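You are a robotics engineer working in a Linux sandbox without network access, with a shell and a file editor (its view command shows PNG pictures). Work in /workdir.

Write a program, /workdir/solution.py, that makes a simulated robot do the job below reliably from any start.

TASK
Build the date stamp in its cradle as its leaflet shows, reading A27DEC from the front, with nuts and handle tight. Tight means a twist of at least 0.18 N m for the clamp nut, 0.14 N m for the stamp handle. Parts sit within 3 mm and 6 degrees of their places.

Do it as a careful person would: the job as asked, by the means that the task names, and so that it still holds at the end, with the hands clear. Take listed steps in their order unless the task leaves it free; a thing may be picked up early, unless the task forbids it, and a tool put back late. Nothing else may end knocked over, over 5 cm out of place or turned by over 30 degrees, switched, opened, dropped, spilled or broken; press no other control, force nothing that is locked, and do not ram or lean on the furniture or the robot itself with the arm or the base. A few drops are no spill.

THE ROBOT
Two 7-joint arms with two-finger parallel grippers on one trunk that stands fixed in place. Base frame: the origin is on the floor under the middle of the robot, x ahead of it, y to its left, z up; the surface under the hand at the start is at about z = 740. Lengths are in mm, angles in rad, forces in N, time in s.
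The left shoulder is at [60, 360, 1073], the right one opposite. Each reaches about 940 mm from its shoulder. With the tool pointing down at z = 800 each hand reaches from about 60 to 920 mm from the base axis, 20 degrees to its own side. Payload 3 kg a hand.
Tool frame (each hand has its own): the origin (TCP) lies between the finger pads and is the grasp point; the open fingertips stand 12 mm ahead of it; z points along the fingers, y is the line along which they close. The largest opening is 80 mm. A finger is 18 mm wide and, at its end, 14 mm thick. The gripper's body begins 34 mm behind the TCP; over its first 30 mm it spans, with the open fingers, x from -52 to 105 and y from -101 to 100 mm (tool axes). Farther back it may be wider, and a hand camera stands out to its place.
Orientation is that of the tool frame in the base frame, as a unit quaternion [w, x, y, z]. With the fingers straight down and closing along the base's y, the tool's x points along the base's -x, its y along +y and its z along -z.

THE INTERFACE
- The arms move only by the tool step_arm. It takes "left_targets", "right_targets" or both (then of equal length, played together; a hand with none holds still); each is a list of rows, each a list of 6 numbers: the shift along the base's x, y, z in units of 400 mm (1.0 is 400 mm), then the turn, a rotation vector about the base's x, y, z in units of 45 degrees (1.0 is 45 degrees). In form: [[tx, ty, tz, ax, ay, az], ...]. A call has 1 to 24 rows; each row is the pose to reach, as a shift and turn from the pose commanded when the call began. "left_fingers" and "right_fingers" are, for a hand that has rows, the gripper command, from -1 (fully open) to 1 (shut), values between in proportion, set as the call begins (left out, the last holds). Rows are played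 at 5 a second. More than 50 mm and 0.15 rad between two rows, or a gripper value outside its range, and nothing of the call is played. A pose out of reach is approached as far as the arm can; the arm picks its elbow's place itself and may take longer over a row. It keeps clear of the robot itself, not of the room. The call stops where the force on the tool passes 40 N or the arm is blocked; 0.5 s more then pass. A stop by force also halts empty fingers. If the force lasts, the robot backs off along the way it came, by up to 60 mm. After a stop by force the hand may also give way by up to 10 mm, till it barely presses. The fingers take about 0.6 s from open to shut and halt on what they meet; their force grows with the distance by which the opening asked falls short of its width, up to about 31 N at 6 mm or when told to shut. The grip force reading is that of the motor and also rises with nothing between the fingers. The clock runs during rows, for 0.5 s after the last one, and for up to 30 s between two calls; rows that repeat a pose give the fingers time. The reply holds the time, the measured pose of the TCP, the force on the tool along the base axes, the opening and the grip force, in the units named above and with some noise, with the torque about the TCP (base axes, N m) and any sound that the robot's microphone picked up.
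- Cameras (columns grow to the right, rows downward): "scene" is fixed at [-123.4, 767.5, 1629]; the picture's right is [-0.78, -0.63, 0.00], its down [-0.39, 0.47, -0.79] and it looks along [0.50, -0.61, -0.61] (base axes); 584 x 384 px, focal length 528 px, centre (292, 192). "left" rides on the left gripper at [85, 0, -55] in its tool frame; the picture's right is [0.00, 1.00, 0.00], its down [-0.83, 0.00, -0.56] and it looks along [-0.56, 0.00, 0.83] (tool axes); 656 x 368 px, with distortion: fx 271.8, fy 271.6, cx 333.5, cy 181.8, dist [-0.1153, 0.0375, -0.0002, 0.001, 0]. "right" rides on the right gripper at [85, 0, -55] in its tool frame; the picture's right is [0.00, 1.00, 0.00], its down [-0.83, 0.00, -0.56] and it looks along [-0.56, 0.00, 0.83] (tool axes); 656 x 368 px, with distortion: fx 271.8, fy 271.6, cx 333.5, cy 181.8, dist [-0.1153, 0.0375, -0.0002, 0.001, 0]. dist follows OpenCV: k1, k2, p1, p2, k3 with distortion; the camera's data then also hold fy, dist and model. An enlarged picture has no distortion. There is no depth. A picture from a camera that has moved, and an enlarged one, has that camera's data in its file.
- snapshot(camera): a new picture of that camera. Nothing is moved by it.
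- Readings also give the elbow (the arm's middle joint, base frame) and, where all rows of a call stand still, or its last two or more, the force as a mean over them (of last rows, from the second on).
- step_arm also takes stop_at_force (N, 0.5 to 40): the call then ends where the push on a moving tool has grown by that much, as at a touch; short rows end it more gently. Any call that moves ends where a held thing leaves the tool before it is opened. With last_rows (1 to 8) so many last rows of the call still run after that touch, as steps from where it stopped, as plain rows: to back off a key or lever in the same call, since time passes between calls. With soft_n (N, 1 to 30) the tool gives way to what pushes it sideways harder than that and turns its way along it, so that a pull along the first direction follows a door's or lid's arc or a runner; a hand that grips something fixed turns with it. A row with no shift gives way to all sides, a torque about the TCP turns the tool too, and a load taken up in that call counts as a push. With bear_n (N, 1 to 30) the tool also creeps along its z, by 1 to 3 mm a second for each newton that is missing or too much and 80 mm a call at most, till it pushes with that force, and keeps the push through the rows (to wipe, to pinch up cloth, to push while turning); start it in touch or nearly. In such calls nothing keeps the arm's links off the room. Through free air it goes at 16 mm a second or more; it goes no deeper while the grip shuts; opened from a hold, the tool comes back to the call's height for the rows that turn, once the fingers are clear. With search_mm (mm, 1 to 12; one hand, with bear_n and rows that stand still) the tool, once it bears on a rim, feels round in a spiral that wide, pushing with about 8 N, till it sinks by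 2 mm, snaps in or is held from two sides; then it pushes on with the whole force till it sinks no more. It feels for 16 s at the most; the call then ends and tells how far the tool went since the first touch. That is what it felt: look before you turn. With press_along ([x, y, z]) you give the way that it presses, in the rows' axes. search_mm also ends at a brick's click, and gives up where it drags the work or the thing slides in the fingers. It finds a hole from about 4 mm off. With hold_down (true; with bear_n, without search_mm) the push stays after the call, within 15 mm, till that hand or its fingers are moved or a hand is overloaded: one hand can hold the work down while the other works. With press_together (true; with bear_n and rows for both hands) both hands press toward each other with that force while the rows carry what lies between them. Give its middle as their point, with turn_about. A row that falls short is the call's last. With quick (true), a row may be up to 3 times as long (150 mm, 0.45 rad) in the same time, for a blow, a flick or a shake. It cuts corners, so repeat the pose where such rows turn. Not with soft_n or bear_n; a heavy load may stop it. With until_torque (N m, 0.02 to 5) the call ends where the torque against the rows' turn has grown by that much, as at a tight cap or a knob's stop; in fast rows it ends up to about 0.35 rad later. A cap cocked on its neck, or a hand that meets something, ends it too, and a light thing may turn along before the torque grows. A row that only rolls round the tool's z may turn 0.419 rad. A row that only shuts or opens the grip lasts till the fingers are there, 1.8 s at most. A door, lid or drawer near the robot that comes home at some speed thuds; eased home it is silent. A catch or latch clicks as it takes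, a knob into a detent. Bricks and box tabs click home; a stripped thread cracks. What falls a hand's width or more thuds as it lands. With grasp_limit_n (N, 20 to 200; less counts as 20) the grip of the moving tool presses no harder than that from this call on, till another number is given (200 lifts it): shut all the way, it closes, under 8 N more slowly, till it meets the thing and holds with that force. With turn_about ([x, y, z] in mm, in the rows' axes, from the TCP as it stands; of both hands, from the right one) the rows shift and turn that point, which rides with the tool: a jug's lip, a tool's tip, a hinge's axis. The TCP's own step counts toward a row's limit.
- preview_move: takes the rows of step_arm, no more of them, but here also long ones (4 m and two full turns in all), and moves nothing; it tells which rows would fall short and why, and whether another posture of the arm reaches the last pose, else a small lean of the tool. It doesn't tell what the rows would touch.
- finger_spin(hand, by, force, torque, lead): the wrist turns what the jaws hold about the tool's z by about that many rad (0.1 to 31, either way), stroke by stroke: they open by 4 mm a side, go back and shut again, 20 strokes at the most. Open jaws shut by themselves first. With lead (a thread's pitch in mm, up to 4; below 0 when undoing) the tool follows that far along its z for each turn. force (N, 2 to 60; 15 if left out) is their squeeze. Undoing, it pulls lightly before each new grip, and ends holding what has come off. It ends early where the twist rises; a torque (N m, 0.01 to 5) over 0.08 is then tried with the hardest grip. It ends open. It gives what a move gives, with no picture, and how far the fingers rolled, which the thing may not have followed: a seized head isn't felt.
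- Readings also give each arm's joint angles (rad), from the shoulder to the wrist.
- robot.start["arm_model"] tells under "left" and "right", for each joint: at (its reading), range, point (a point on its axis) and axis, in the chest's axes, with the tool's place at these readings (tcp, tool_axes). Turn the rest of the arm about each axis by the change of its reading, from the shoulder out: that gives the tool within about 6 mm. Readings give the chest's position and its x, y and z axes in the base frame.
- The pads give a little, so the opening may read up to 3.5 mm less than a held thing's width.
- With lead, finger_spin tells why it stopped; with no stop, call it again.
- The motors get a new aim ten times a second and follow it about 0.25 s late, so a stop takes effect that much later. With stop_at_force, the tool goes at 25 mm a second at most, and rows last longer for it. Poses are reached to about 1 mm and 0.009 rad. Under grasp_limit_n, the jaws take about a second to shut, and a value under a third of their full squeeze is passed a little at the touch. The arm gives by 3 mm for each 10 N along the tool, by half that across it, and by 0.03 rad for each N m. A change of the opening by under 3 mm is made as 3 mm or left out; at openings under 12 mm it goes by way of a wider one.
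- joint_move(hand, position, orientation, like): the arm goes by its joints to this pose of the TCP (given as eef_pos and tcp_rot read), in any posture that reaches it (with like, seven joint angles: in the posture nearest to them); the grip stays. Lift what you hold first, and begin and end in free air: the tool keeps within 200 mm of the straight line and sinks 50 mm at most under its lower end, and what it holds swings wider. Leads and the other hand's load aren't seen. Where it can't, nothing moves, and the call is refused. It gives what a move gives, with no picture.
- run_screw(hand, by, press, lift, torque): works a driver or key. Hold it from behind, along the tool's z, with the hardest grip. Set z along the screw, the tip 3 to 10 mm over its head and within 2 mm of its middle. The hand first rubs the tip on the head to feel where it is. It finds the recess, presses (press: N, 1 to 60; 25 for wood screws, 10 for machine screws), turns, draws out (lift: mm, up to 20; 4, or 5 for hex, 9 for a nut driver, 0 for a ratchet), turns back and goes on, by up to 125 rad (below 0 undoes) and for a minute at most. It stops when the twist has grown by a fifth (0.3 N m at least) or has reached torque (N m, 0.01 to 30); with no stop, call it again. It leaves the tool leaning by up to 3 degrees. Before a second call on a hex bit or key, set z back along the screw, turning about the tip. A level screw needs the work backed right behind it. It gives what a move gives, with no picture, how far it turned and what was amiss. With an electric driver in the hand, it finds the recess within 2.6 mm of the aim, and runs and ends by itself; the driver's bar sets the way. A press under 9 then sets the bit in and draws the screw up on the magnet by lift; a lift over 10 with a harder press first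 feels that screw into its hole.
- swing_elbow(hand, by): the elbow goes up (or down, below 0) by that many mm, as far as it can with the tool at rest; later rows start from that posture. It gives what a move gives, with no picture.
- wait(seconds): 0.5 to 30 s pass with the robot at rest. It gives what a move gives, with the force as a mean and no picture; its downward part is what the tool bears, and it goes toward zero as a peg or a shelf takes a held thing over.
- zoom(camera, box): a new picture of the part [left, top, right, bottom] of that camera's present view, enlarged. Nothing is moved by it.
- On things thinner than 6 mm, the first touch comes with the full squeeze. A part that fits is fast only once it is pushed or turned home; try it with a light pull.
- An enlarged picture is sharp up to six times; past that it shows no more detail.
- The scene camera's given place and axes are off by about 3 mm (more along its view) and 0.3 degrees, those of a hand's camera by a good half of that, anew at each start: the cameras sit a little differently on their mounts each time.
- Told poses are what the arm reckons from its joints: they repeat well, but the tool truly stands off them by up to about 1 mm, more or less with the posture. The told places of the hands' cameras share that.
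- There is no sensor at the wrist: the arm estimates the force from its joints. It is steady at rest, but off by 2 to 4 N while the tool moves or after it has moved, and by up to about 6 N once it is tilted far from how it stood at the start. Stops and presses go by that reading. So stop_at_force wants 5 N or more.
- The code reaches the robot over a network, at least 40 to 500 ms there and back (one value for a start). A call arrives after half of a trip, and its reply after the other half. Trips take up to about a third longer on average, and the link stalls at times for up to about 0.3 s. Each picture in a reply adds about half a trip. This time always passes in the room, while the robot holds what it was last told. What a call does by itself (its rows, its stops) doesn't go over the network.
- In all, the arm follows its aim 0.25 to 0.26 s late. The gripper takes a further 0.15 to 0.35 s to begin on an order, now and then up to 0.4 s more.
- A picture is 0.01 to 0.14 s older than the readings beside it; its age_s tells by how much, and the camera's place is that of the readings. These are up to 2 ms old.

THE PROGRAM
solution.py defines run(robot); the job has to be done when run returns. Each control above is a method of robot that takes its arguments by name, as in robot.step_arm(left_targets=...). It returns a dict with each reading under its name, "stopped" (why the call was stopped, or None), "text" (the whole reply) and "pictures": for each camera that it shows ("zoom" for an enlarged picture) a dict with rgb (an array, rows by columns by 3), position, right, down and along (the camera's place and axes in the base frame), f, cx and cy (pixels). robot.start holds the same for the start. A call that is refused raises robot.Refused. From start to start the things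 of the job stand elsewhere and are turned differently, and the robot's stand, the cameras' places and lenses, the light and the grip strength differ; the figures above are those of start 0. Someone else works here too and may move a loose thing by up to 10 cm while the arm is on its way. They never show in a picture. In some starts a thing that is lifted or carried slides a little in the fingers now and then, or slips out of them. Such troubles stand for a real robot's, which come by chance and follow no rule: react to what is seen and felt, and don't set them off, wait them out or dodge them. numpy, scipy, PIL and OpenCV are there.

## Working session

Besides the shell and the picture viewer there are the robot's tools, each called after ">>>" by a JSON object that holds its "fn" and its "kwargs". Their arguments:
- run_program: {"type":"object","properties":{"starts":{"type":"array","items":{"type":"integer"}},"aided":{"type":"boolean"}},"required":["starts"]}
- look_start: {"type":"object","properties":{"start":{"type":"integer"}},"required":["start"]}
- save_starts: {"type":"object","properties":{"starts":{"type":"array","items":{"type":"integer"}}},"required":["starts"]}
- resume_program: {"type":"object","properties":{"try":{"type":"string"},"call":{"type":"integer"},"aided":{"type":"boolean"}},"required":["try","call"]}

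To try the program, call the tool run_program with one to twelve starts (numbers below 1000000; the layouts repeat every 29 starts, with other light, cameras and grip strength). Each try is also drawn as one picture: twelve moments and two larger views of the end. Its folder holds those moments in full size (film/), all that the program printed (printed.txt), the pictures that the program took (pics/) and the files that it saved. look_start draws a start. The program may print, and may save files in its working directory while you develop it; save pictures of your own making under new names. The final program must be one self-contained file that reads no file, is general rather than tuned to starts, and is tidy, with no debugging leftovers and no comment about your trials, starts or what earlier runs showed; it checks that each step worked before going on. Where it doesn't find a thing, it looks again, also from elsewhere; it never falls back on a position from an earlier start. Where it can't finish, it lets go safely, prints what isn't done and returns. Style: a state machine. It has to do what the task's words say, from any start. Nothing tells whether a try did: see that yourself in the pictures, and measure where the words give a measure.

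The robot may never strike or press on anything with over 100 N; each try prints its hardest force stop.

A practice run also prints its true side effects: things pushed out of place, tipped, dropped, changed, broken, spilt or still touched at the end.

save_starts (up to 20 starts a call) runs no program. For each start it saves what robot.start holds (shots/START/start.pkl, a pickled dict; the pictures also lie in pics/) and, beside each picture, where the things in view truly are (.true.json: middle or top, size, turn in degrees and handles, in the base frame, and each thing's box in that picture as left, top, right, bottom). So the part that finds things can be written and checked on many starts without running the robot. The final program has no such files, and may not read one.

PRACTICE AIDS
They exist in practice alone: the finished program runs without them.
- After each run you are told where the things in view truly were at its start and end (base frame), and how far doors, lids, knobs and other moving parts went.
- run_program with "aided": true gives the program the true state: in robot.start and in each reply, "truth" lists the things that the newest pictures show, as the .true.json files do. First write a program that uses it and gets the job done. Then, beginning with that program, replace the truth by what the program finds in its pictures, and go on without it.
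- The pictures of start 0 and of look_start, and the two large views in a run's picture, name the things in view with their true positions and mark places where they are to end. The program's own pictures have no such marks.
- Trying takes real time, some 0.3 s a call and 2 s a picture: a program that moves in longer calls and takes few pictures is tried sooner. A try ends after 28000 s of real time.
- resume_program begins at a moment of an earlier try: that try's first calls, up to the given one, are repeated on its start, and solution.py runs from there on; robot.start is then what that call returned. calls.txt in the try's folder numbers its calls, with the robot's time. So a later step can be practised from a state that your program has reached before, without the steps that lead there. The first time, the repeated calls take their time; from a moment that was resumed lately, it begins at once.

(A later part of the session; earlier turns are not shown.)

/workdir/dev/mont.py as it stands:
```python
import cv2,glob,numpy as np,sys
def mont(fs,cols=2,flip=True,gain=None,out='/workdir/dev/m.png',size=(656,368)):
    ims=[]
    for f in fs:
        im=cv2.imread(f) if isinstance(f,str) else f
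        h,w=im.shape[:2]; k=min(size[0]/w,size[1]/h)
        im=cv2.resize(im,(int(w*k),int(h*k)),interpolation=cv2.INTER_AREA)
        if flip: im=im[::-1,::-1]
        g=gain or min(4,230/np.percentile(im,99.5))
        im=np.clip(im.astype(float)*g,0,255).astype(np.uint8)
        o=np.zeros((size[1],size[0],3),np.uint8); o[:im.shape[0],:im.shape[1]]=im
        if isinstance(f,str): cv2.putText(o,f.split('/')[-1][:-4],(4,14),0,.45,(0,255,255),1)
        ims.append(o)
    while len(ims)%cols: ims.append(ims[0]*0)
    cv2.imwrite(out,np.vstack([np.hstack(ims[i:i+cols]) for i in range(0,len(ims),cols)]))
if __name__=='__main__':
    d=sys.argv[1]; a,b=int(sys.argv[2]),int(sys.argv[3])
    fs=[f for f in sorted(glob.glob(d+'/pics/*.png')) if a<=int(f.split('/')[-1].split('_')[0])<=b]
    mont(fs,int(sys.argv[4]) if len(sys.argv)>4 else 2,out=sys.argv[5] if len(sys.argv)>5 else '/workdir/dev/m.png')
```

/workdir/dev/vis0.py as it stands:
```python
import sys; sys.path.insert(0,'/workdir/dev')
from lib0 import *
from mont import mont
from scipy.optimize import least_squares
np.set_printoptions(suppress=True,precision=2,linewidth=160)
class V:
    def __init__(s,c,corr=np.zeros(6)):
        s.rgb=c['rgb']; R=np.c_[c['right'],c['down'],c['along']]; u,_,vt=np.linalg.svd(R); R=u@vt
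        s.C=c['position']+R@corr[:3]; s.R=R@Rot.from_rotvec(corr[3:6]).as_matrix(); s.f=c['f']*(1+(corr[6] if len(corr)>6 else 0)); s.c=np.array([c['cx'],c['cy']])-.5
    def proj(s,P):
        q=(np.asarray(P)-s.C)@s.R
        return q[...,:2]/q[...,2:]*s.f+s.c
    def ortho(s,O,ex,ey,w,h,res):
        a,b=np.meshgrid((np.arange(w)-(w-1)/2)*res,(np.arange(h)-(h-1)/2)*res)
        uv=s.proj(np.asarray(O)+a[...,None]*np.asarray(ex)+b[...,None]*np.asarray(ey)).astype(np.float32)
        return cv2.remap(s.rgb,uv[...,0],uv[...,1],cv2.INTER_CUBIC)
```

```bash
cd /workdir
cat > dev/c4.py <<'EOF'
from vis0 import *
ims=[]
for s in [1,3,5,7,8,10,16,17,18,21,22,26]:
    d=pickle.load(open(f'runs/007_start{s}/sv.pkl','rb'))
    O=[680,-40,745];W,H,res=660,360,2
    a,b=np.meshgrid((np.arange(W)-(W-1)/2)*res,(np.arange(H)-(H-1)/2)*res)
    P=np.array(O)+a[...,None]*[0,-1,0]+b[...,None]*[-1,0,0]
    best=np.full((H,W),1e9);out=np.zeros((H,W,3),np.uint8)
    for e in d['shots']:
        if e['tag']!='survey':continue
        v=V(e['c']); im=v.ortho(O,[0,-1,0],[-1,0,0],W,H,res); uv=v.proj(P)
        c=np.abs(uv/np.array(v.rgb.shape[1::-1])-.5).max(-1); c[c>.5]=2e9
        m=c<best; out[m]=im[m]; best[m]=c[m]
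    ims.append(out[...,::-1])
mont(ims,3,flip=False,size=(660,360),gain=1.6)
EOF
python3 dev/c4.py
```

```text
(no output)
```

View /workdir/dev/m.png

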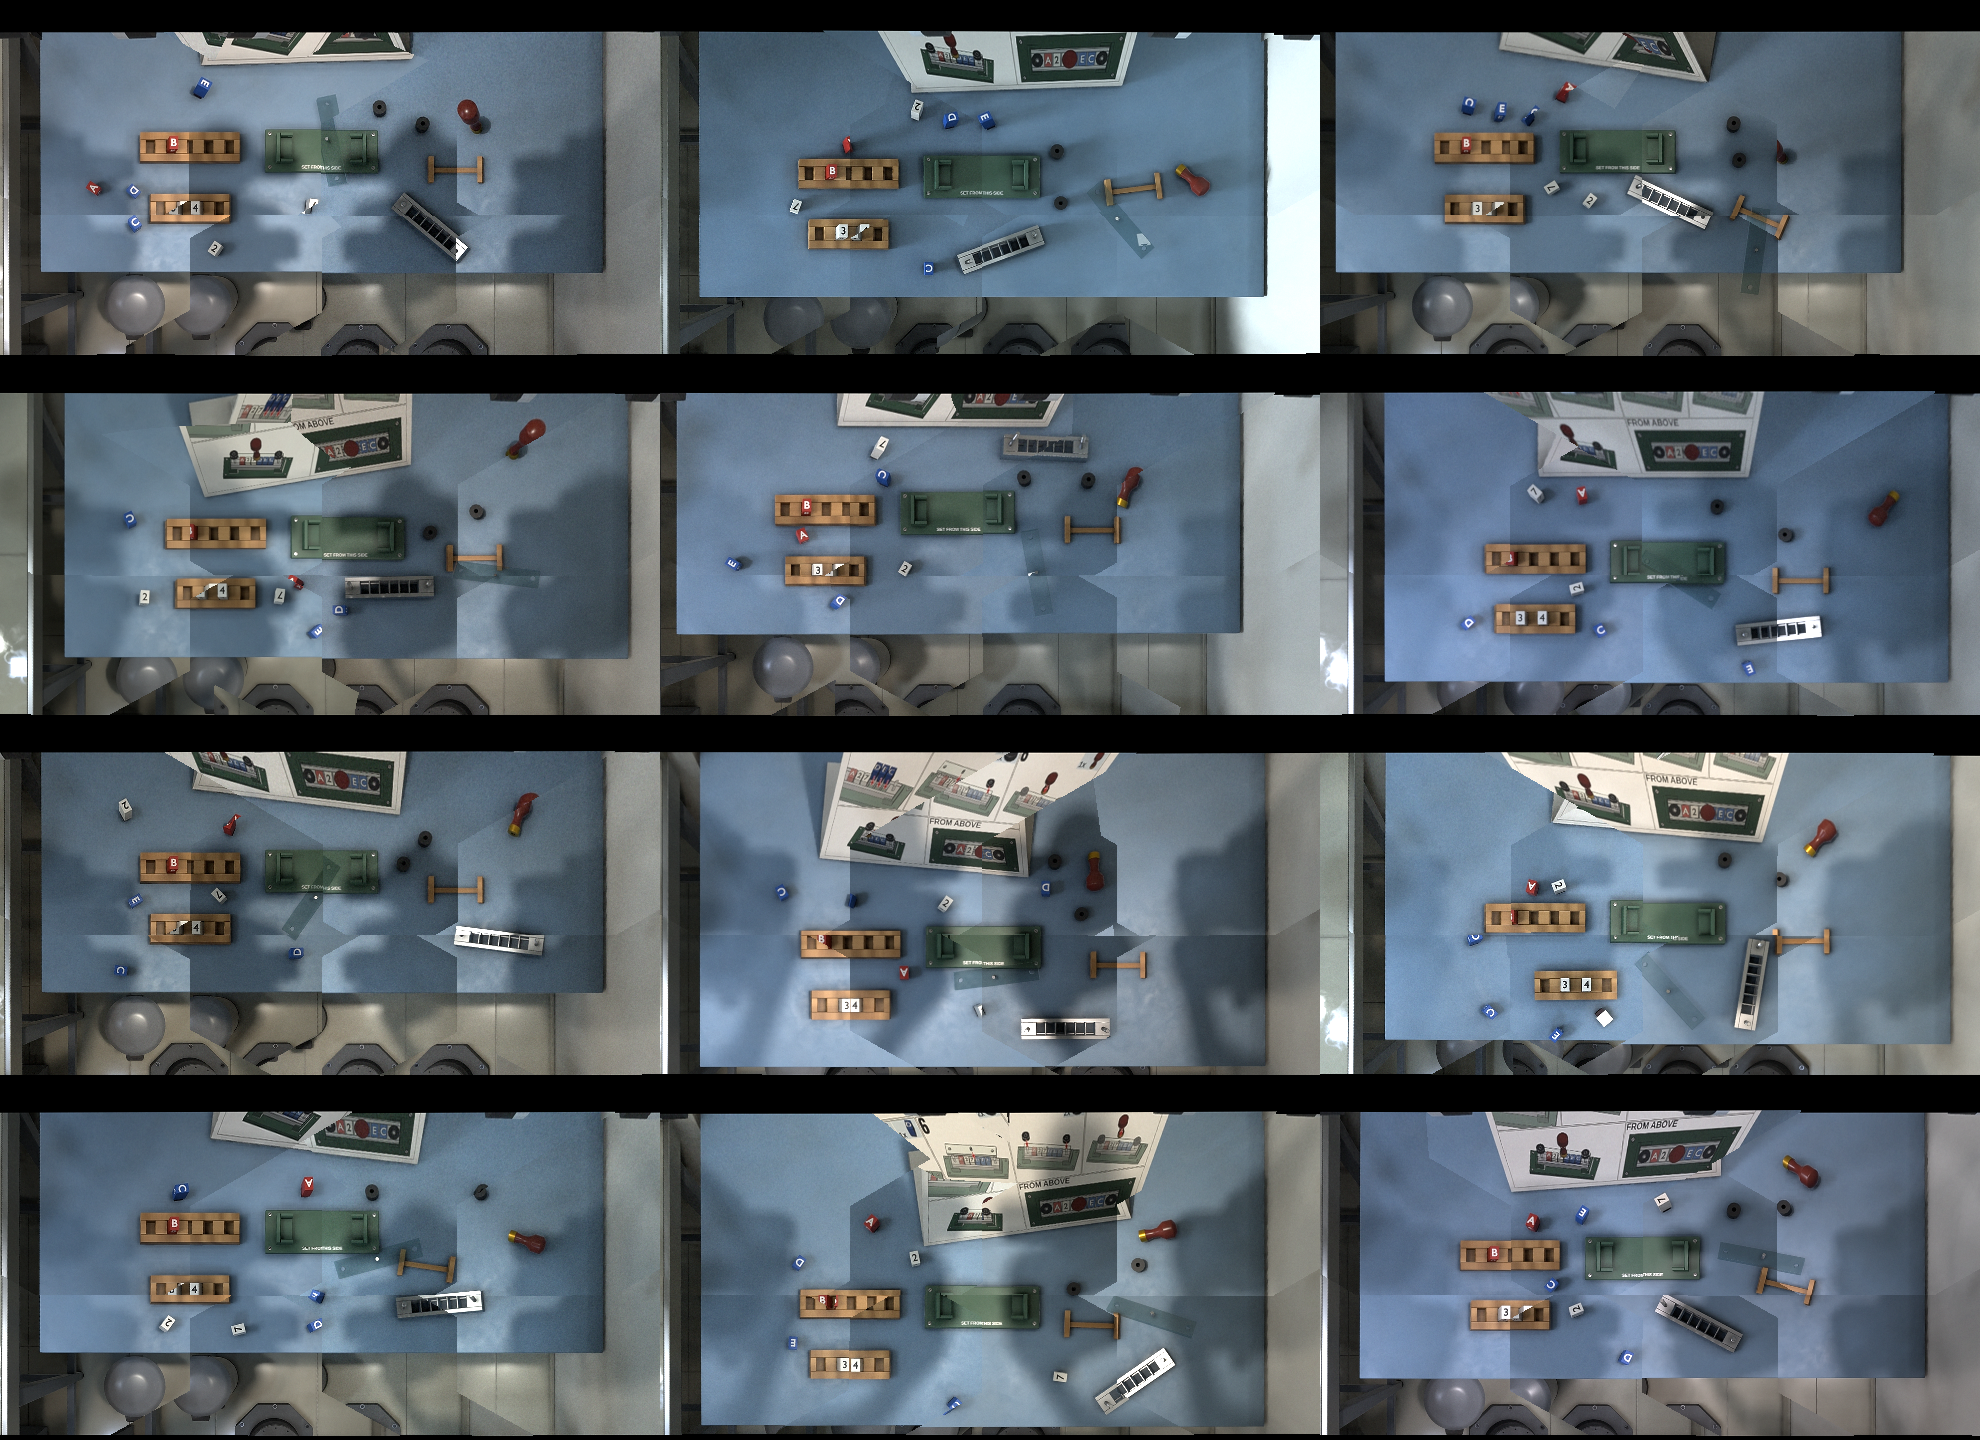

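```bash
mkdir -p /workdir/src && cd /workdir && cat > src/a_geometry.py <<'EOF'
import itertools

import cv2
import numpy as np
from scipy import ndimage
from scipy.spatial import ConvexHull
from scipy.spatial.transform import Rotation

# ---------------------------------------------------------------------------
# Poses are 4 x 4 matrices; lengths are in mm and angles in rad.
# ---------------------------------------------------------------------------

X, Y, Z = np.eye(3)
DEG = np.pi / 180
norm = np.linalg.norm


def unit(v):
    v = np.asarray(v, float)
    return v / np.maximum(norm(v, axis=-1, keepdims=True), 1e-12)


def shift(*offset):
    pose = np.eye(4)
    pose[:3, 3] = np.ravel(offset)
    return pose


def turn(rotvec):
    pose = np.eye(4)
    pose[:3, :3] = cv2.Rodrigues(np.asarray(rotvec, float))[0]
    return pose


def inverse(pose):
    out = np.eye(4)
    out[:3, :3] = pose[:3, :3].T
    out[:3, 3] = -pose[:3, 3] @ pose[:3, :3]
    return out


def apply(pose, points):
    return np.asarray(points, float) @ pose[:3, :3].T + pose[:3, 3]


def attitude(pose):
    """The pose without its shift."""
    return shift(-pose[:3, 3]) @ pose


def turn_between(a, b):
    """Rotation vector, in base axes, that takes pose a to pose b."""
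    return Rotation.from_matrix(b[:3, :3] @ a[:3, :3].T).as_rotvec()


def moved(pose, step):
    """The pose shifted by step[:3] and turned about its own origin by step[3:]."""
    return shift(pose[:3, 3] + step[:3]) @ turn(step[3:]) @ attitude(pose)


def step_between(a, b):
    return np.r_[b[:3, 3] - a[:3, 3], turn_between(a, b)]


def heading(v):
    return np.arctan2(v[1], v[0])


def wrap(angle):
    return (angle + np.pi) % (2 * np.pi) - np.pi


def box(xs, ys, zs):
    return np.array(list(itertools.product(xs, ys, zs)), float)


def ring(radius, z, sides=24, x=0.0, y=0.0):
    a = np.arange(sides) * 2 * np.pi / sides
    return np.c_[x + radius * np.cos(a), y + radius * np.sin(a), np.full(sides, float(z))]


def lathe(profile, sides=24, x=0.0, y=0.0):
    return np.vstack([ring(radius, z, sides, x, y) for radius, z in profile])


class Shape:
    """A rigid body made of coloured convex pieces, and of rims drawn on their faces."""

    def __init__(self, pieces, rims=(), spacing=1.5):
        self.pieces = pieces
        self.colours = np.array([colour for _, colour in pieces] + ['none'])
        self.corners = np.vstack([points for points, _ in pieces] + list(rims))
        self.planes, edges, first = [], [], 0
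        for points, _ in pieces:
            hull = ConvexHull(points)
            faces = hull.equations
            self.planes.append(faces[np.unique(faces.round(3) + 0.0, axis=0, return_index=True)[1]])
            for i, j in zip(*np.nonzero(hull.neighbors > np.arange(len(faces))[:, None])):
                if faces[i, :3] @ faces[hull.neighbors[i, j], :3] < 0.9995:
                    edges.append((*(first + np.delete(hull.simplices[i], j)), False))
            first += len(points)
        for rim in rims:
            edges += [(first + i, first + (i + 1) % len(rim), True) for i in range(len(rim))]
            first += len(rim)
        samples = []
        for number, (a, b, drawn) in enumerate(edges):
            count = max(1, int(norm(self.corners[a] - self.corners[b]) / spacing))
            samples += [(a, b, number, drawn, (k + 0.5) / count) for k in range(count)]
        self.samples = samples = np.array(samples)
        a, b = self.corners[samples[:, 0].astype(int)], self.corners[samples[:, 1].astype(int)]
        self.points = a + (b - a) * samples[:, 4:]
        self.tangents = unit(b - a)
        self.edge_of = samples[:, 2].astype(int)
        self.drawn = samples[:, 3] > 0
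        self.middle = (self.corners.min(0) + self.corners.max(0)) / 2
        self.radius = norm(self.corners - self.middle, axis=1).max()

    def cast(self, eye, rays):
        """Distance, face normal and piece (-1 for none) where unit rays first hit."""
        distance = np.full(len(rays), 1e6)
        normal, piece = np.zeros((len(rays), 3)), np.full(len(rays), -1)
        for k, planes in enumerate(self.planes):
            slope = rays @ planes[:, :3].T
            slope[slope == 0] = 1e-12
            t = -(planes[:, :3] @ eye + planes[:, 3]) / slope
            entries = np.where(slope < 0, t, -np.inf)
            near = entries.max(1)
            hit = (near < np.where(slope > 0, t, np.inf).min(1)) & (near > 0) & (near < distance)
            distance[hit], piece[hit] = near[hit], k
            normal[hit] = planes[entries[hit].argmax(1), :3]
        return distance, normal, piece

    def visible_edges(self, eye):
        """Which edge samples show as an edge from a point in the body's frame."""
        rays = self.points - eye
        depth = norm(rays, axis=1)
        aside = 0.04 * unit(np.cross(rays, self.tangents))
        d1, n1, p1 = self.cast(eye, unit(rays + aside))
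        d2, n2, p2 = self.cast(eye, unit(rays - aside))
        in_front = np.abs(np.minimum(d1, d2) - depth) < 0.9
        differs = ((self.colours[p1] != self.colours[p2]) | ((n1 * n2).sum(1) < 0.75)
                   | (np.abs(d1 - d2) > 4))
        across = norm(np.cross(unit(rays), self.tangents), axis=1) > 0.25
        return in_front & (differs | self.drawn) & across

    def clearance(self, points):
        """Lower bound of each point's distance from the body; negative inside."""
        return np.min([(points @ p[:, :3].T + p[:, 3]).max(1) for p in self.planes], axis=0)


EOF
cat > src/c_fitting.py <<'EOF'
# ---------------------------------------------------------------------------
# Pictures, and fitting a body's edges to them
# ---------------------------------------------------------------------------

def sample(image, uv, border=cv2.BORDER_REPLICATE):
    """Bilinear values of an image at a 2-D array of pixel positions."""
    return cv2.remap(image, uv.astype(np.float32), None, cv2.INTER_LINEAR, borderMode=border)


def camera_pose(picture):
    u, _, vt = np.linalg.svd(np.c_[picture['right'], picture['down'], picture['along']])
    pose = shift(picture['position'])
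    pose[:3, :3] = u @ vt
    return pose


class View:
    """An undistorted picture with its camera; blockers are (shape, pose) pairs in the way."""

    def __init__(self, picture, pose, blockers=()):
        self.rgb = picture['rgb']
        self.pose = pose
        self.eye = pose[:3, 3]
        self.f = picture['f']
        self.centre = np.array([picture['cx'], picture['cy']]) - 0.5
        self.size = np.array(self.rgb.shape[1::-1])
        self.blockers = list(blockers)
        self.tone = cv2.GaussianBlur(np.log(self.rgb.astype(np.float32) + 40), (0, 0), 0.7)
        self.light = cv2.GaussianBlur(self.rgb.astype(np.float32), (0, 0), 0.7)
        self.grain = 1.5 * np.median(norm(self.tone[::3, 2:] - self.tone[::3, :-2], axis=2)) / 2

    def project(self, points):
        local = (np.asarray(points) - self.eye) @ self.pose[:3, :3]
        return local[..., :2] / np.maximum(local[..., 2:], 1.0) * self.f + self.centre

    def rays(self, uv):
        flat = (np.asarray(uv) - self.centre) / self.f
        return unit(np.concatenate([flat, np.ones_like(flat[..., :1])], -1) @ self.pose[:3, :3].T)

    def on_level(self, uv, z):
        rays = self.rays(uv)
        return self.eye + rays * ((z - self.eye[2]) / np.minimum(rays[..., 2:], -0.02))

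    def inside(self, uv, margin=3):
        return ((uv >= margin) & (uv < self.size - 1 - margin)).all(-1)

    def scale(self, point):
        """Pixels per mm at a point."""
        return self.f / max((point - self.eye) @ self.pose[:3, 2], 1.0)

    def shows(self, points, margin=3):
        seen = self.inside(self.project(points), margin)
        for shape, pose in self.blockers:
            back = inverse(pose)
            eye = apply(back, self.eye)
            rays = apply(back, points) - eye
            seen &= shape.cast(eye, unit(rays))[0] > norm(rays, axis=1) - 0.5
        return seen


class Outline:
    """The edge samples of a body that one view shows."""

    def __init__(self, shape, pose, view, most=900):
        index = np.flatnonzero(shape.visible_edges(apply(inverse(pose), view.eye)))
        index = index[view.shows(apply(pose, shape.points[index]))]
        self.index = index[::len(index) // most + 1]
        self.points, self.tangents = shape.points[self.index], shape.tangents[self.index]
        self.edge_of = shape.edge_of[self.index]
        self.view = view

    def pixels(self, pose):
        """Picture positions of the samples and the directions across their edges."""
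        uv = self.view.project(apply(pose, self.points))
        along = unit(self.view.project(apply(pose, self.points + 0.1 * self.tangents)) - uv)
        return uv, along[:, ::-1] * [1, -1]

    def steps(self, image, uv, across, reach):
        """Size of the picture's change across each edge, at offsets of -reach to reach px."""
        offsets = np.arange(-reach - 1, reach + 2)[None, :, None]
        line = uv[:, None] + offsets * across[:, None]
        along = across[:, None, ::-1] * [1, -1]
        profile = sum(sample(image, line + k * along) for k in (-3, -1.5, 0, 1.5, 3)) / 5
        change = (profile[:, 2:] - profile[:, :-2]) / 2
        same = (self.edge_of[1:] == self.edge_of[:-1]) & (norm(uv[1:] - uv[:-1], axis=1) < 25)
        total, count = change.copy(), np.ones(len(uv))
        for here, there in ((np.s_[1:], np.s_[:-1]), (np.s_[:-1], np.s_[1:])):
            total[here] += change[there] * same[:, None, None]
            count[here] += same
        return norm(total, axis=2) / count[:, None]

    def ridges(self, uv, across, reach):
        """Edge evidence of 0 to 1 at the offsets where the change peaks."""
        size = self.steps(self.view.tone, uv, across, reach + 2)
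        peak = size >= ndimage.maximum_filter1d(size, 5, axis=1)
        excess = np.maximum(size - 0.5 * self.view.grain, 0)
        return (peak * excess / (excess + 0.012 + self.view.grain))[:, 2:-2]

    def match(self, pose, reach):
        """Nearby picture edges: their positions, directions and strengths."""
        uv, across = self.pixels(pose)
        offsets = np.arange(-reach, reach + 1)
        ridges = self.ridges(uv, across, reach)
        best = (ridges * np.exp(-0.5 * (offsets / (0.8 * reach)) ** 2)).argmax(1)
        uv = uv + across * offsets[best, None]
        size = self.steps(self.view.light, uv, across, 2)
        weight = np.maximum(size - 0.4 * size[:, 1:4].max(1, keepdims=True), 1e-9)
        fine = np.clip(weight @ np.arange(-2, 3) / weight.sum(1), -1, 1)
        return uv + across * fine[:, None], across, ridges[np.arange(len(uv)), best]

    def misses(self, pose, found, across):
        return ((self.view.project(apply(pose, self.points)) - found) * across).sum(1)

    def slopes(self, pose, freedom, across):
        """Pixels that the samples move across their edges for each row of freedom."""
        uv = self.view.project(apply(pose, self.points))
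        return np.transpose([self.misses(moved(pose, row * 1e-3), uv, across) * 1e3
                             for row in freedom])


def outlines(shape, pose, views, most=900):
    found = [Outline(shape, pose, view, most) for view in views]
    return [outline for outline in found if len(outline.points) > 5]


def freedom(shifts, turns=(0, 0, 0), axes=np.eye(4)):
    """Rows of pose changes, each as large as its expected error (mm, degrees)."""
    rows = np.diag(np.r_[shifts, np.multiply(turns, DEG)])
    rows = np.hstack([rows[:, :3] @ axes[:3, :3].T, rows[:, 3:] @ axes[:3, :3].T])
    return rows[norm(rows, axis=1) > 0]


def search(shape, pose, views, free, trials=500):
    """Coarse fit: a shrinking random search for the pose whose edges best meet the pictures'."""
    random = np.random.default_rng(0)
    for spread in (1.0, 0.3):
        tables = []
        for outline in outlines(shape, pose, views, 300):
            uv, across = outline.pixels(pose)
            slopes = outline.slopes(pose, free * spread, across)
            typical = np.percentile(norm(slopes, axis=1), 75)
            reach = int(np.clip(2.5 * typical, 5, 90))
            tables.append((outline.ridges(uv, across, reach), slopes, reach, typical))
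        if not tables:
            break
        best = np.zeros((1, len(free)))
        for width in (1.0, 0.5, 0.25, 0.12, 0.06):
            tries = best[random.integers(len(best), size=trials)]
            tries = np.vstack([best, tries + width * random.normal(size=tries.shape)])
            score = np.zeros(len(tries))
            for ridges, slopes, reach, typical in tables:
                slack = max(1.0, 0.3 * width * typical)
                half = min(int(2 * slack), reach)
                bell = -0.25 * (np.arange(-half, half + 1) / slack) ** 2
                table = ndimage.grey_dilation(ridges, structure=bell[None], mode='constant')
                table[:, [0, -1]] = 0
                at = np.clip(np.rint(tries @ slopes.T).astype(int) + reach, 0, 2 * reach)
                score += table[np.arange(len(table)), at].mean(1) / len(tables)
            best = tries[np.argsort(0.004 * (tries ** 2).sum(1) - score)[:12]]
        pose = moved(pose, best[0] @ free * spread)
    return pose


def refine(shape, pose, views, free, reaches=(5, 3, 2), prior=None):
    """Fine fit by robust least squares, held lightly to the prior pose."""
    done = np.zeros(len(free))
    if prior is not None:
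        done = np.linalg.lstsq(free.T, step_between(prior, pose), rcond=None)[0]
    for reach in reaches:
        matches = [(o, *o.match(pose, reach)) for o in outlines(shape, pose, views)]
        if not matches:
            break
        slopes = np.vstack([o.slopes(pose, free, across) for o, _, across, _ in matches])
        strength = np.concatenate([m[3] for m in matches])
        for _ in range(4):
            miss = np.concatenate([o.misses(pose, uv, across) for o, uv, across, _ in matches])
            weighted = slopes.T * (0.1 * strength ** 2 / (1 + (miss / (0.35 * reach)) ** 2))
            step = -np.linalg.solve(weighted @ slopes + np.eye(len(free)), weighted @ miss + done)
            done += step
            pose = moved(pose, step @ free)
    return pose


def support(shape, pose, views):
    """How well the pictures' edges bear out a pose, from 0 to 1."""
    scores = []
    for outline in outlines(shape, pose, views):
        slack = max(1.2, 0.3 * outline.view.scale(apply(pose, shape.middle)))
        uv, across, strength = outline.match(pose, int(2 * slack + 0.5))
        scores.append(strength * np.exp(-0.5 * (outline.misses(pose, uv, across) / slack) ** 2))
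    return float(np.concatenate(scores).mean()) if scores else 0.0


def fit(shape, pose, views, free):
    """The best pose near a guess, and its support."""
    found = refine(shape, search(shape, pose, views, free), views, free, prior=pose)
    return found, support(shape, found, views)


EOF
cat > dev/env.py <<'EOF'
import glob,pickle,sys,time
sys.path.insert(0,'/workdir/dev')
from mont import mont
for _f in sorted(glob.glob('/workdir/src/*.py')): exec(compile(open(_f).read(),_f,'exec'))
np.set_printoptions(suppress=True,precision=2,linewidth=170)
from scipy.optimize import least_squares
def draw(view,items,up=2,crop=False):
    im=cv2.resize(view.rgb[...,::-1],None,fx=up,fy=up,interpolation=cv2.INTER_CUBIC)
    im=np.clip(im*min(3,230/np.percentile(im,99.5)),0,255).astype(np.uint8); al=[]
    for shape,pose in items:
        o=Outline(shape,pose,view,3000)
        for u in (view.project(apply(pose,o.points))+.5)*up-.5:
            al.append(u); x,y=np.rint(u).astype(int); im[y:y+(2 if up>1 else 1),x:x+(2 if up>1 else 1)]=(255,0,255)
    if crop and al:
        lo=np.maximum(np.min(al,0)-30,0).astype(int); hi=(np.max(al,0)+30).astype(int); im=im[lo[1]:hi[1],lo[0]:hi[0]]
    return im
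def told_tool(r,h):
    q=r[h+'_tcp_rot']; T=shift(r[h+'_eef_pos']); T[:3,:3]=Rotation.from_quat([*q[1:],q[0]]).as_matrix(); return T
def ortho(view,T,w,h,res):
    a,b=np.meshgrid((np.arange(w)-(w-1)/2)*res,-(np.arange(h)-(h-1)/2)*res)
    return sample(view.rgb,view.project(apply(T,np.dstack([a,b,0*a]))),cv2.BORDER_CONSTANT)[...,::-1].copy()
def pts(shape,corners,idx):
    s=shape.samples[idx]; a=corners[s[:,0].astype(int)]; b=corners[s[:,1].astype(int)]
    return a+(b-a)*s[:,4:]
def corners_of(m): return np.vstack([p for p,_ in m[0]]+list(m[1]))
def measure(make,par,fixed,poses,views,free,reaches=(6,4,3,2,2),spacing=1.5,sig=1.):
    """fit shape parameters, each view with its own small pose change"""
    par=dict(par); names=[k for k in par if k not in fixed]; par0=dict(par); nf=len(free); x=np.zeros(len(names)+nf*len(views))
    def un(x):
        p=dict(par0); p.update({k:par0[k]+x[i] for i,k in enumerate(names)})
        return p,[moved(T,x[len(names)+nf*i:][:nf]@free) for i,T in enumerate(poses)]
    for reach in reaches:
        par,P=un(x); sh=Shape(*make(**par),spacing=spacing)
        M=[]
        for T,v in zip(P,views):
            o=Outline(sh,T,v,1500); M.append((o,*o.match(T,reach)))
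        def res(x):
            p,P=un(x); c=corners_of(make(**p)); r=[]
            for T,(o,uv,ac,w) in zip(P,M):
                e=((o.view.project(apply(T,pts(sh,c,o.index)))-uv)*ac).sum(1); s=.35*reach
                r.append(w*np.sign(e)*s*np.sqrt(np.log1p((e/s)**2)))
            return np.r_[np.concatenate(r),x[:len(names)]/sig,x[len(names):]*2]
        s=least_squares(res,x,method='lm',max_nfev=8*(len(x)+1),diff_step=None); x=s.x
    par,P=un(x); sh=Shape(*make(**par),spacing=spacing)
    sd=np.sqrt(np.diag(np.linalg.inv(s.jac.T@s.jac)))
    print(' '.join('%s=%.2f(%.2f)'%(k,par[k],sd[i]) for i,k in enumerate(names)))
    print('support',np.array([support(sh,T,[v]) for T,v in zip(P,views)]))
    return sh,P,par
EOF
cat > dev/g1.py <<'EOF'
from env import *
d=pickle.load(open('runs/006_start0/geo.pkl','rb'))
def cradle(L,W,H,sx,sy,sr,sh,px0,px1,px2,py1,py2,fz,wz,ch,cz):
    P=[(box((-L,L),(-W,W),(0,H)),'green')]
    for s in (-1,1):
        P.append((box((s*px0,s*px1),(-py1,py1),(H-1,fz)),'green'))
        P.append((np.vstack([box((s*px1,s*px2),(-py2,py2),(H-1,wz-cz)),box((s*(px1+ch),s*px2),(-py2,py2),(wz,))]),'green'))
        for t in (-1,1):
            P.append((np.vstack([box((s*px0,s*px1),(t*py1,t*py2),(H-1,wz-cz)),box((s*px0,s*px1),(t*(py1+ch),t*py2),(wz,))]),'green'))
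            P.append((lathe([(sr,H-1),(sr,H+sh)],16,s*sx,t*sy),'steel'))
    return P,[]
par=dict(L=114,W=41,H=10,sx=106.5,sy=33,sr=3.7,sh=1.2,px0=64,px1=87,px2=94.5,py1=21,py2=27,fz=16,wz=26,ch=2,cz=3)
if __name__=='__main__':
    E=[e for e in d if e['tag']=='cradle']
    views=[View(e['c'],camera_pose(e['c'])) for e in E]
    T0=shift(636,-72,740)@turn(-90*DEG*Z)
    sh=Shape(*cradle(**par)); t=time.time()
    P=[fit(sh,T0,[v],freedom((3,3,2),(.3,.3,.5)))[0] for v in views]; print(time.time()-t)
    sh,P,par=measure(cradle,par,['L'],P,views,freedom((2,2,2),(.2,.2,.2)),spacing=2)
    for T in P: print(step_between(T0,T)*[1,1,1,1e3,1e3,1e3])
    mont([draw(views[i],[(sh,P[i])]) for i in (1,9)],1,size=(1312,746),gain=1)
EOF
python3 dev/g1.py
```

```text
2.0582311153411865
W=41.57(0.02) H=10.43(0.07) sx=105.74(0.05) sy=32.89(0.04) sr=3.51(0.02) sh=2.13(0.07) px0=63.93(0.03) px1=86.32(0.04) px2=93.79(0.04) py1=20.34(0.04) py2=26.92(0.03) fz=19.07(0.09) wz=29.23(0.07) ch=1.90(0.04) cz=5.67(0.42)
support [0.69 0.57 0.61 0.67 0.69 0.54 0.71 0.58 0.65 0.55 0.59 0.62 0.65 0.57 0.69 0.6 ]
[ 1.09 -2.63  2.   -1.83 -1.6  -0.78]
[ 0.78 -2.69  1.46 -0.51 -1.01 -0.23]
[-0.03 -3.39  1.67  0.23 -0.14 -0.34]
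[ 0.85 -3.12  2.27  0.2  -1.    0.69]
[ 0.87 -2.13  2.22 -0.27 -1.92 -0.65]
[ 0.42 -1.63  1.73 -0.28 -0.2   0.23]
[ 0.62 -2.55  2.47 -0.18 -4.23  0.22]
[ 0.35 -1.26  1.7  -0.04  0.12  0.04]
[-1.17  0.04  0.89 -2.8   0.15  0.62]
[-1.03  0.45  0.35 -1.96  0.33  1.51]
[ 1.69 -1.76  0.56  0.06  0.22  1.06]
[ 0.7  -0.44  0.82 -0.89  1.06  1.23]
[-2.72 -0.24  0.52 -2.96 -1.63  0.38]
[-3.99 -1.65  0.32 -1.29 -0.2   1.12]
[-0.95 -0.11  0.78 -2.03 -2.07  0.7 ]
[ 1.94 -3.21  0.68 -1.65  1.03  2.92]
```

View /workdir/dev/m.png

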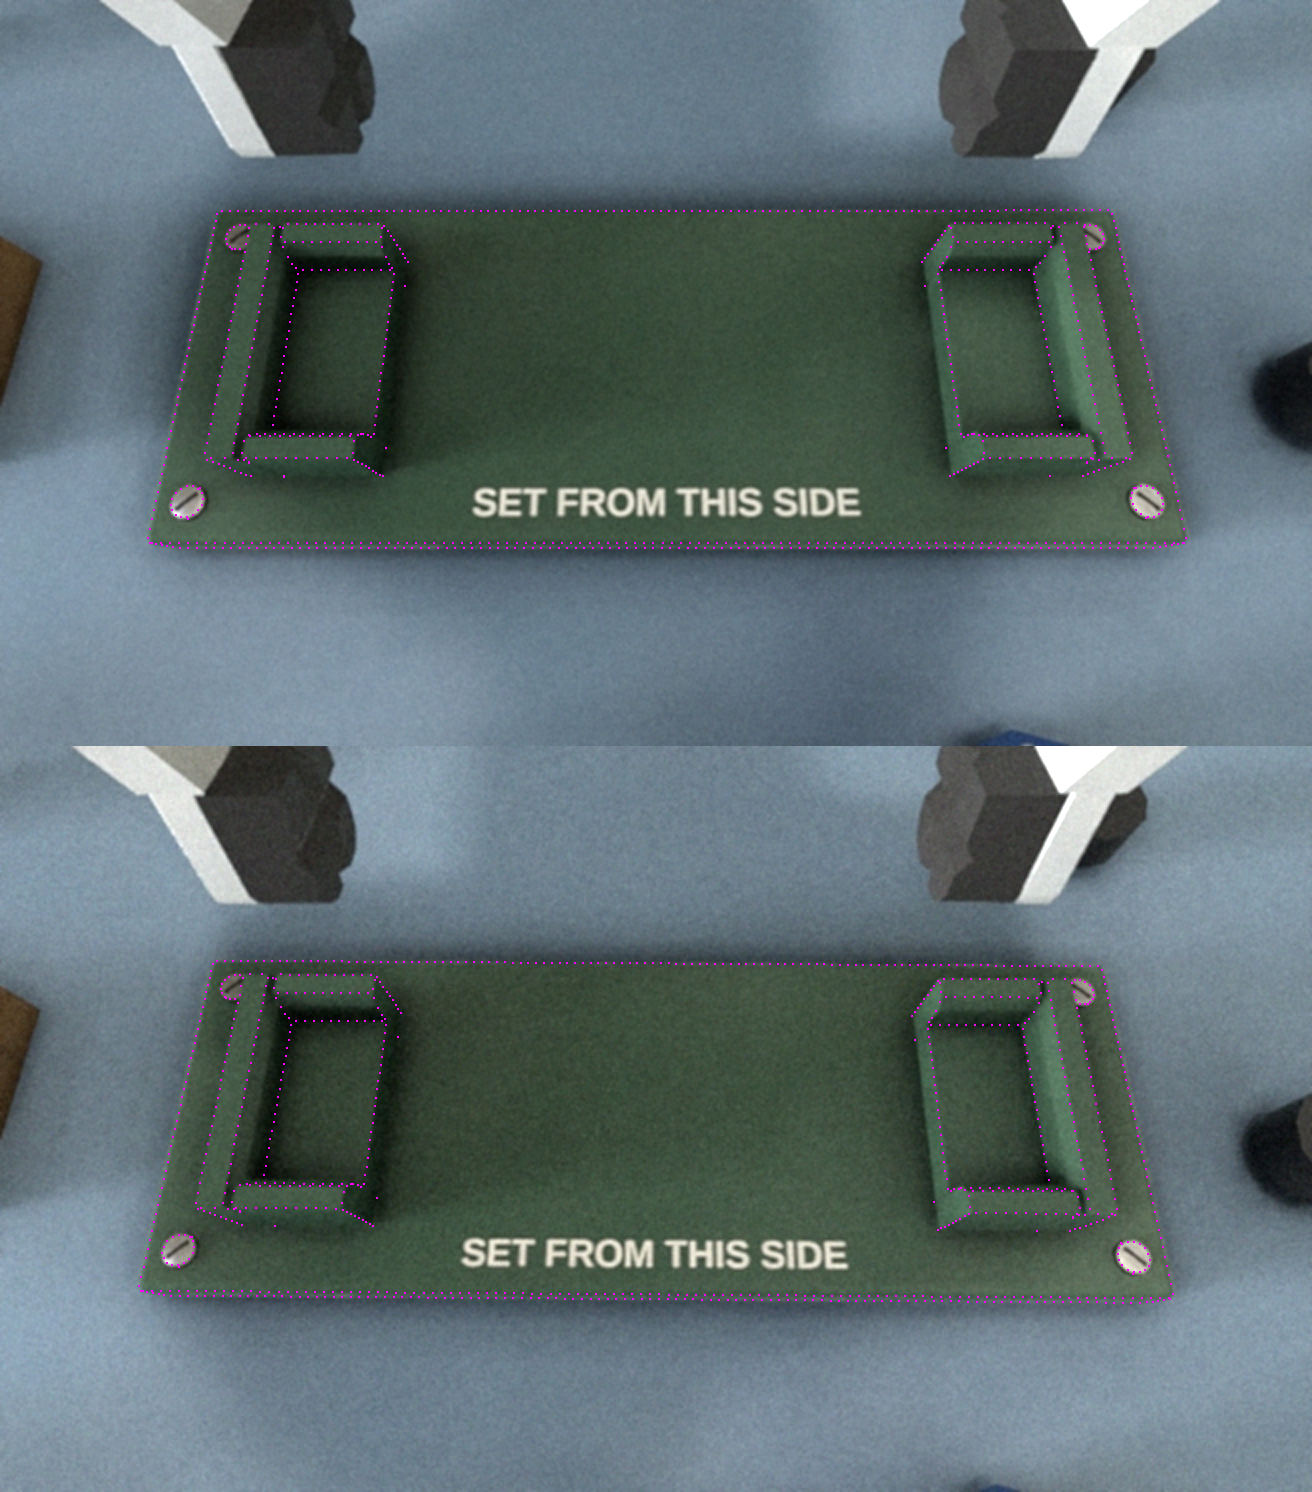

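```bash
cd /workdir && cat > dev/g2.py <<'EOF'
from g1 import *
par=dict(L=114,W=41.57,H=10.43,sx=105.74,sy=32.89,sr=3.51,sh=2.13,px0=63.93,px1=86.32,px2=93.79,py1=20.34,py2=26.92,fz=19.07,wz=29.23,ch=1.9,cz=5.67)
sh=Shape(*cradle(**par))
T0=shift(636,-73,741)@turn(-90*DEG*Z)
a=np.arcsin(.5625); MOUNT=shift(85,0,-55); MOUNT[:3,:3]=[[0,-np.cos(a),-np.sin(a)],[1,0,0],[0,-np.sin(a),np.cos(a)]]
out={}
for h in ('left','right'):
    E=[e for e in d if e['tag']=='cradle' and e['h']==h]
    views=[View(e['c'],camera_pose(e['c'])) for e in E]
    P=[fit(sh,T0,[v],freedom((3,3,2),(.3,.3,.5)))[0] for v in views]
    M=[]
    for T,v in zip(P,views):
        o=Outline(sh,T,v); M.append((o,*o.match(T,2)))
    for mode in ('cam','tcp'):
      for ff in (0,1):
        base=[camera_pose(e['c'])@inverse(MOUNT) if mode=='cam' else told_tool(e['r'],h) for e in E]
        f0=[e['c']['f'] for e in E]
        def res(x):
            T=moved(T0,x[6:12]*[1,1,1,1e-3,1e-3,1e-3]); r=[]
            for B,f,(o,uv,ac,w) in zip(base,f0,M):
                v=o.view; v.pose=B@moved(MOUNT,x[:6]*[1,1,1,1e-3,1e-3,1e-3]); v.eye=v.pose[:3,3]; v.f=f*(1+ff*x[13]*1e-3)
                e=((v.project(apply(T,o.points*(1+x[12]*1e-3)))-uv)*ac).sum(1); r.append(w*e)
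            return np.concatenate(r)
        s=least_squares(res,np.zeros(14),loss='soft_l1',f_scale=.5); x=s.x; res(x)
        print(h,mode,'cost %.0f'%s.cost,'cam',x[:6],'cradle',x[6:12],'scale,f',x[12:])
        if not ff:
            out[h,mode]=moved(MOUNT,x[:6]*[1,1,1,1e-3,1e-3,1e-3])
            T=moved(T0,x[6:12]*[1,1,1,1e-3,1e-3,1e-3]); k=1+x[12]*1e-3
            sh2=Shape(*cradle(**{a:b*k for a,b in par.items()}))
            print(np.array([step_between(T,refine(sh2,T,[v],freedom((2,2,2))))[:3] for v in views]).T)
pickle.dump((MOUNT,out),open('dev/cal0.pkl','wb'))
EOF
python3 dev/g2.py
```

```text
left cam cost 350 cam [ 0.92  0.23 -0.75  0.61  2.07 -0.59] cradle [ 0.09 -1.46  0.85 -0.85 -2.3   0.47] scale,f [3.08 0.  ]
[[ 0.05 -0.15 -0.21  0.23 -0.01 -0.09 -0.26  0.11]
 [-0.02 -0.04 -0.03 -0.06 -0.05 -0.01  0.07  0.22]
 [-0.19 -0.1  -0.38  0.1   0.1  -0.17  0.11  0.1 ]]
left cam cost 348 cam [ 1.    0.23 -0.78  0.78  2.05 -0.94] cradle [ 0.06 -1.47  0.82 -1.02 -2.7   0.82] scale,f [ 7.35 -4.29]
left tcp cost 337 cam [0.64 1.18 0.78 1.6  0.55 0.62] cradle [-0.   -1.63  0.58 -2.29 -3.07 -1.55] scale,f [0.19 0.  ]
[[ 0.05 -0.07 -0.39  0.12 -0.04 -0.05 -0.1   0.2 ]
 [ 0.05 -0.01 -0.04 -0.02  0.04 -0.17 -0.01  0.14]
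 [-0.17 -0.07  0.15  0.18  0.    0.09  0.02  0.02]]
left tcp cost 337 cam [0.68 1.18 0.76 1.68 0.54 0.45] cradle [-0.01 -1.63  0.57 -2.38 -3.27 -1.38] scale,f [ 2.26 -2.1 ]
right cam cost 296 cam [ 0.84 -3.79 -0.91 -4.6  -0.25  1.99] cradle [-1.22 -1.91 -0.27  0.21  0.18 -2.3 ] scale,f [3.95 0.  ]
[[-0.01 -0.08 -0.09  0.01  0.05  0.05 -0.01  0.07]
 [ 0.07  0.15  0.24  0.01 -0.01  0.05 -0.18 -0.21]
 [-0.01 -0.01 -0.11  0.03 -0.05 -0.26  0.06  0.19]]
right cam cost 295 cam [ 0.9  -3.8  -0.94 -4.71 -0.23  2.14] cradle [-1.25 -1.92 -0.3   0.29 -0.22 -2.45] scale,f [ 8.86 -4.99]
right tcp cost 311 cam [ 2.21 -3.07 -0.26 -0.46 -3.46 -7.52] cradle [-1.32 -1.99 -0.28 -2.65 -2.37  6.25] scale,f [4.07 0.  ]
[[ 0.01 -0.03  0.06  0.03 -0.03  0.12  0.16 -0.22]
 [ 0.01  0.06  0.08  0.23 -0.06 -0.18 -0.04 -0.23]
 [-0.26 -0.11  0.03  0.06  0.13  0.2  -0.07  0.15]]
right tcp cost 308 cam [ 2.31 -3.1  -0.33 -0.64 -3.41 -7.34] cradle [-1.38 -2.01 -0.33 -2.61 -2.99  6.05] scale,f [11.9  -7.88]
```

```bash
cd /workdir && cat > dev/g3.py <<'EOF'
from env import *
d=pickle.load(open('runs/006_start0/geo.pkl','rb'))
MOUNT,cal=pickle.load(open('dev/cal0.pkl','rb'))
ims=[]
for h in ('left','right'):
    E=[e for e in d if e['tag']=='finger' and e['h']==h]
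    for i in (1,6):
        e=E[i]; v=View(e['c'],cal[h,'cam']); w=e['r'][h+'_grip_width']
        T=shift(9,w/2+10,-12); T[:3,:3]=np.c_[Y,-Z,-X]
        im=ortho(v,T,600,600,.1)
        for k in range(0,600,50):
            cv2.line(im,(k,0),(k,8),(0,255,255));cv2.putText(im,'%d'%(k/10-20),(k,20),0,.4,(0,0,255))
            cv2.line(im,(0,k+20),(8,k+20),(0,255,255));cv2.putText(im,'%d'%(k/10-40),(10,k+24),0,.4,(0,0,255))
        im[20::50,::5]=(0,255,255); im[::5,::50]=(0,255,255)
        ims.append(im)
mont(ims,2,flip=False,size=(600,600),gain=1.2)
EOF
python3 dev/g3.py
```

```text
(no output)
```

View /workdir/dev/m.png

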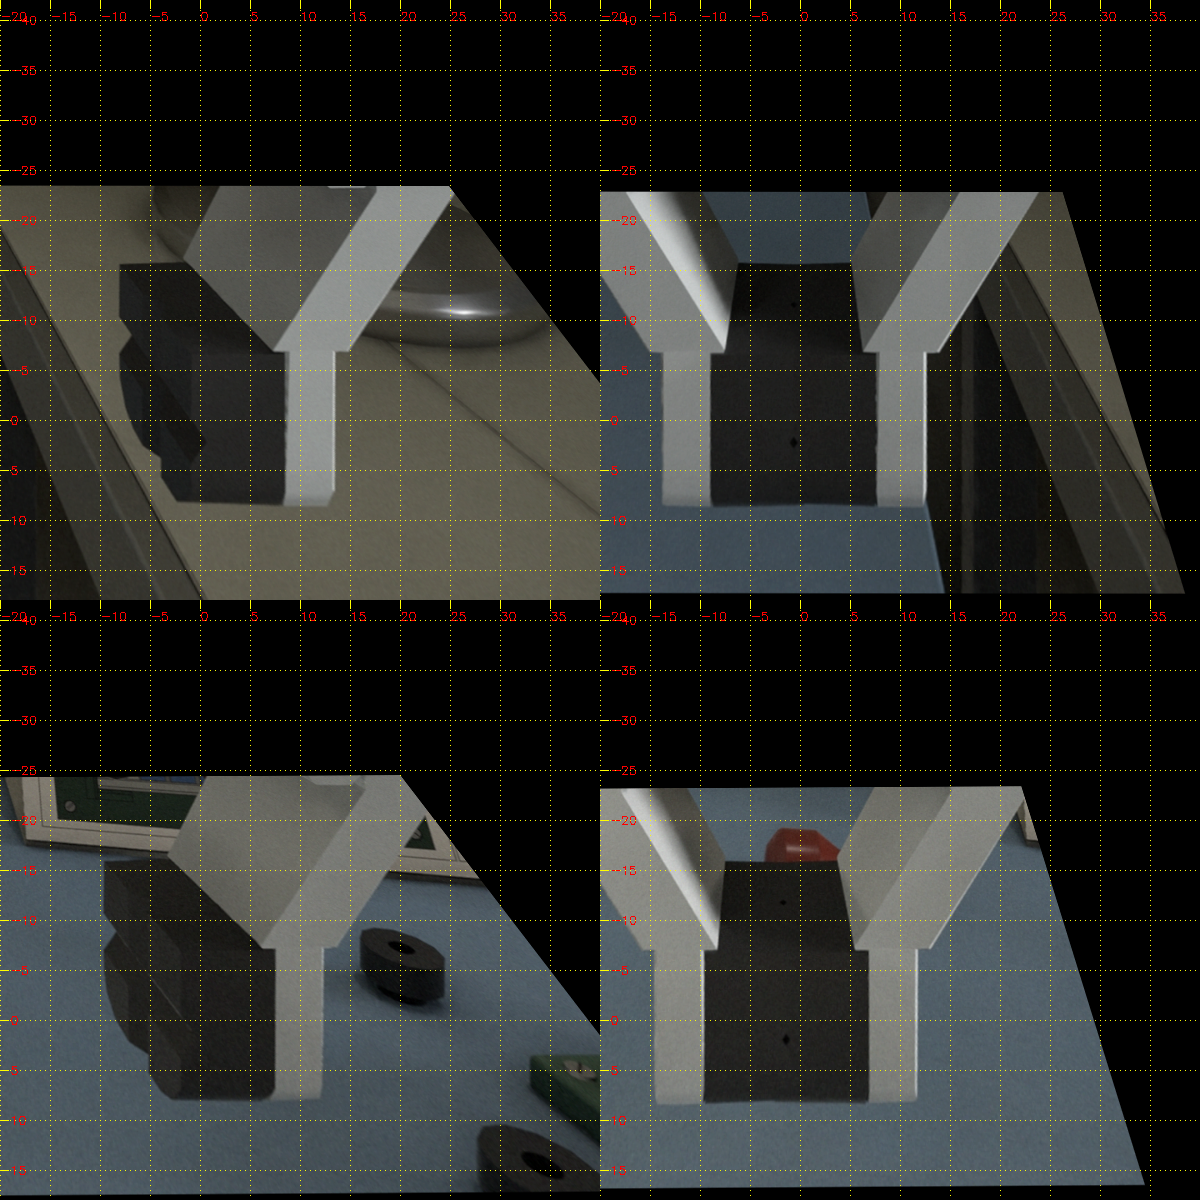

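```bash
cd /workdir && python3 - <<'EOF'
s=open('src/a_geometry.py').read()
s=s.replace("""        across = norm(np.cross(unit(rays), self.tangents), axis=1) > 0.25
        return in_front & (differs | self.drawn) & across
""","""        across = norm(np.cross(unit(rays), self.tangents), axis=1) > 0.25
        modelled = (self.colours[p1] != 'vague') & (self.colours[p2] != 'vague')
        return in_front & (differs | self.drawn) & across & modelled
""")
open('src/a_geometry.py','w').write(s)
EOF
cat > dev/g4.py <<'EOF'
from env import *
d=pickle.load(open('runs/006_start0/geo.pkl','rb'))
MOUNT,cal=pickle.load(open('dev/cal0.pkl','rb'))
off={'left':turn([0,0,-.0009])@shift(-.2,.67,.45),'right':turn([0,0,-.0015])@shift(.66,1.23,.2)}
def finger(hx,hx2,z0,z1,z2,xt,y1,y2,ya,yb,yc,yd):
    tip=lambda ys: np.vstack([box((-hx,hx),ys,(z0,z1)),box((-xt,xt),ys,(z2,))])
    return [(tip((-.3,3)),'vague'),(tip((3,y1)),'black'),(tip((y1,y2)),'white'),
            (np.vstack([box((-hx,hx),(ya,yb),(z0,)),box((-hx2,hx2),(yc,yd),(-22,))]),'white'),
            (box((-11,11),(14,28),(-36,-22)),'vague')],[]
par=dict(hx=8.75,hx2=9.5,z0=-7,z1=7.2,z2=10,xt=6.5,y1=8.3,y2=13.2,ya=7,yb=14.6,yc=16,yd=24)
if __name__=='__main__':
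  for h in ('left','right'):
    E=[e for e in d if e['tag']=='finger' and e['h']==h]
    views=[];P=[]
    for i,e in enumerate(E[:6]):
        w=e['r'][h+'_grip_width']
        views.append(View(e['c'],off[h]@cal[h,'cam'])); P.append(turn(Z*np.pi*(i%2==0))@shift(0,w/2,0))
    sh=Shape(*finger(**par),spacing=.7)
    P2=[fit(sh,T,[v],freedom((.3,.3,.3)))[0] for v,T in zip(views,P)]
    sh,P2,p=measure(finger,par,['xt'],P,views,freedom((.1,.1,.1)),spacing=.7,reaches=(10,6,4,3,2))
    print(np.array([step_between(a,b)[:3] for a,b in zip(P,P2)]).T)
  mont([draw(views[i],[(sh,P2[i])],crop=True) for i in (0,5)],2,size=(700,600),gain=1)
EOF
python3 dev/g4.py
```

```text
hx=8.58(0.02) hx2=10.66(0.06) z0=-6.23(0.03) z1=8.35(0.07) z2=10.97(0.03) y1=9.39(0.03) y2=14.32(0.03) ya=8.03(0.03) yb=15.64(0.04) yc=16.35(0.06) yd=24.09(0.07)
support [0.88 0.87 0.88 0.85 0.85 0.86]
[[-0.02 -0.01 -0.02  0.02 -0.01  0.06]
 [ 0.02  0.03  0.02  0.03  0.04  0.04]
 [ 0.   -0.06  0.01 -0.01  0.03  0.03]]
hx=8.66(0.03) hx2=10.82(0.06) z0=-6.17(0.03) z1=8.50(0.07) z2=11.07(0.03) y1=9.52(0.03) y2=14.50(0.03) ya=8.23(0.03) yb=15.77(0.05) yc=16.53(0.06) yd=24.21(0.08)
support [0.84 0.79 0.85 0.8  0.83 0.81]
[[ 0.11 -0.08  0.08 -0.07  0.05 -0.05]
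 [-0.15 -0.03 -0.11 -0.09 -0.04 -0.16]
 [ 0.02 -0.09  0.04 -0.03  0.05  0.02]]
```

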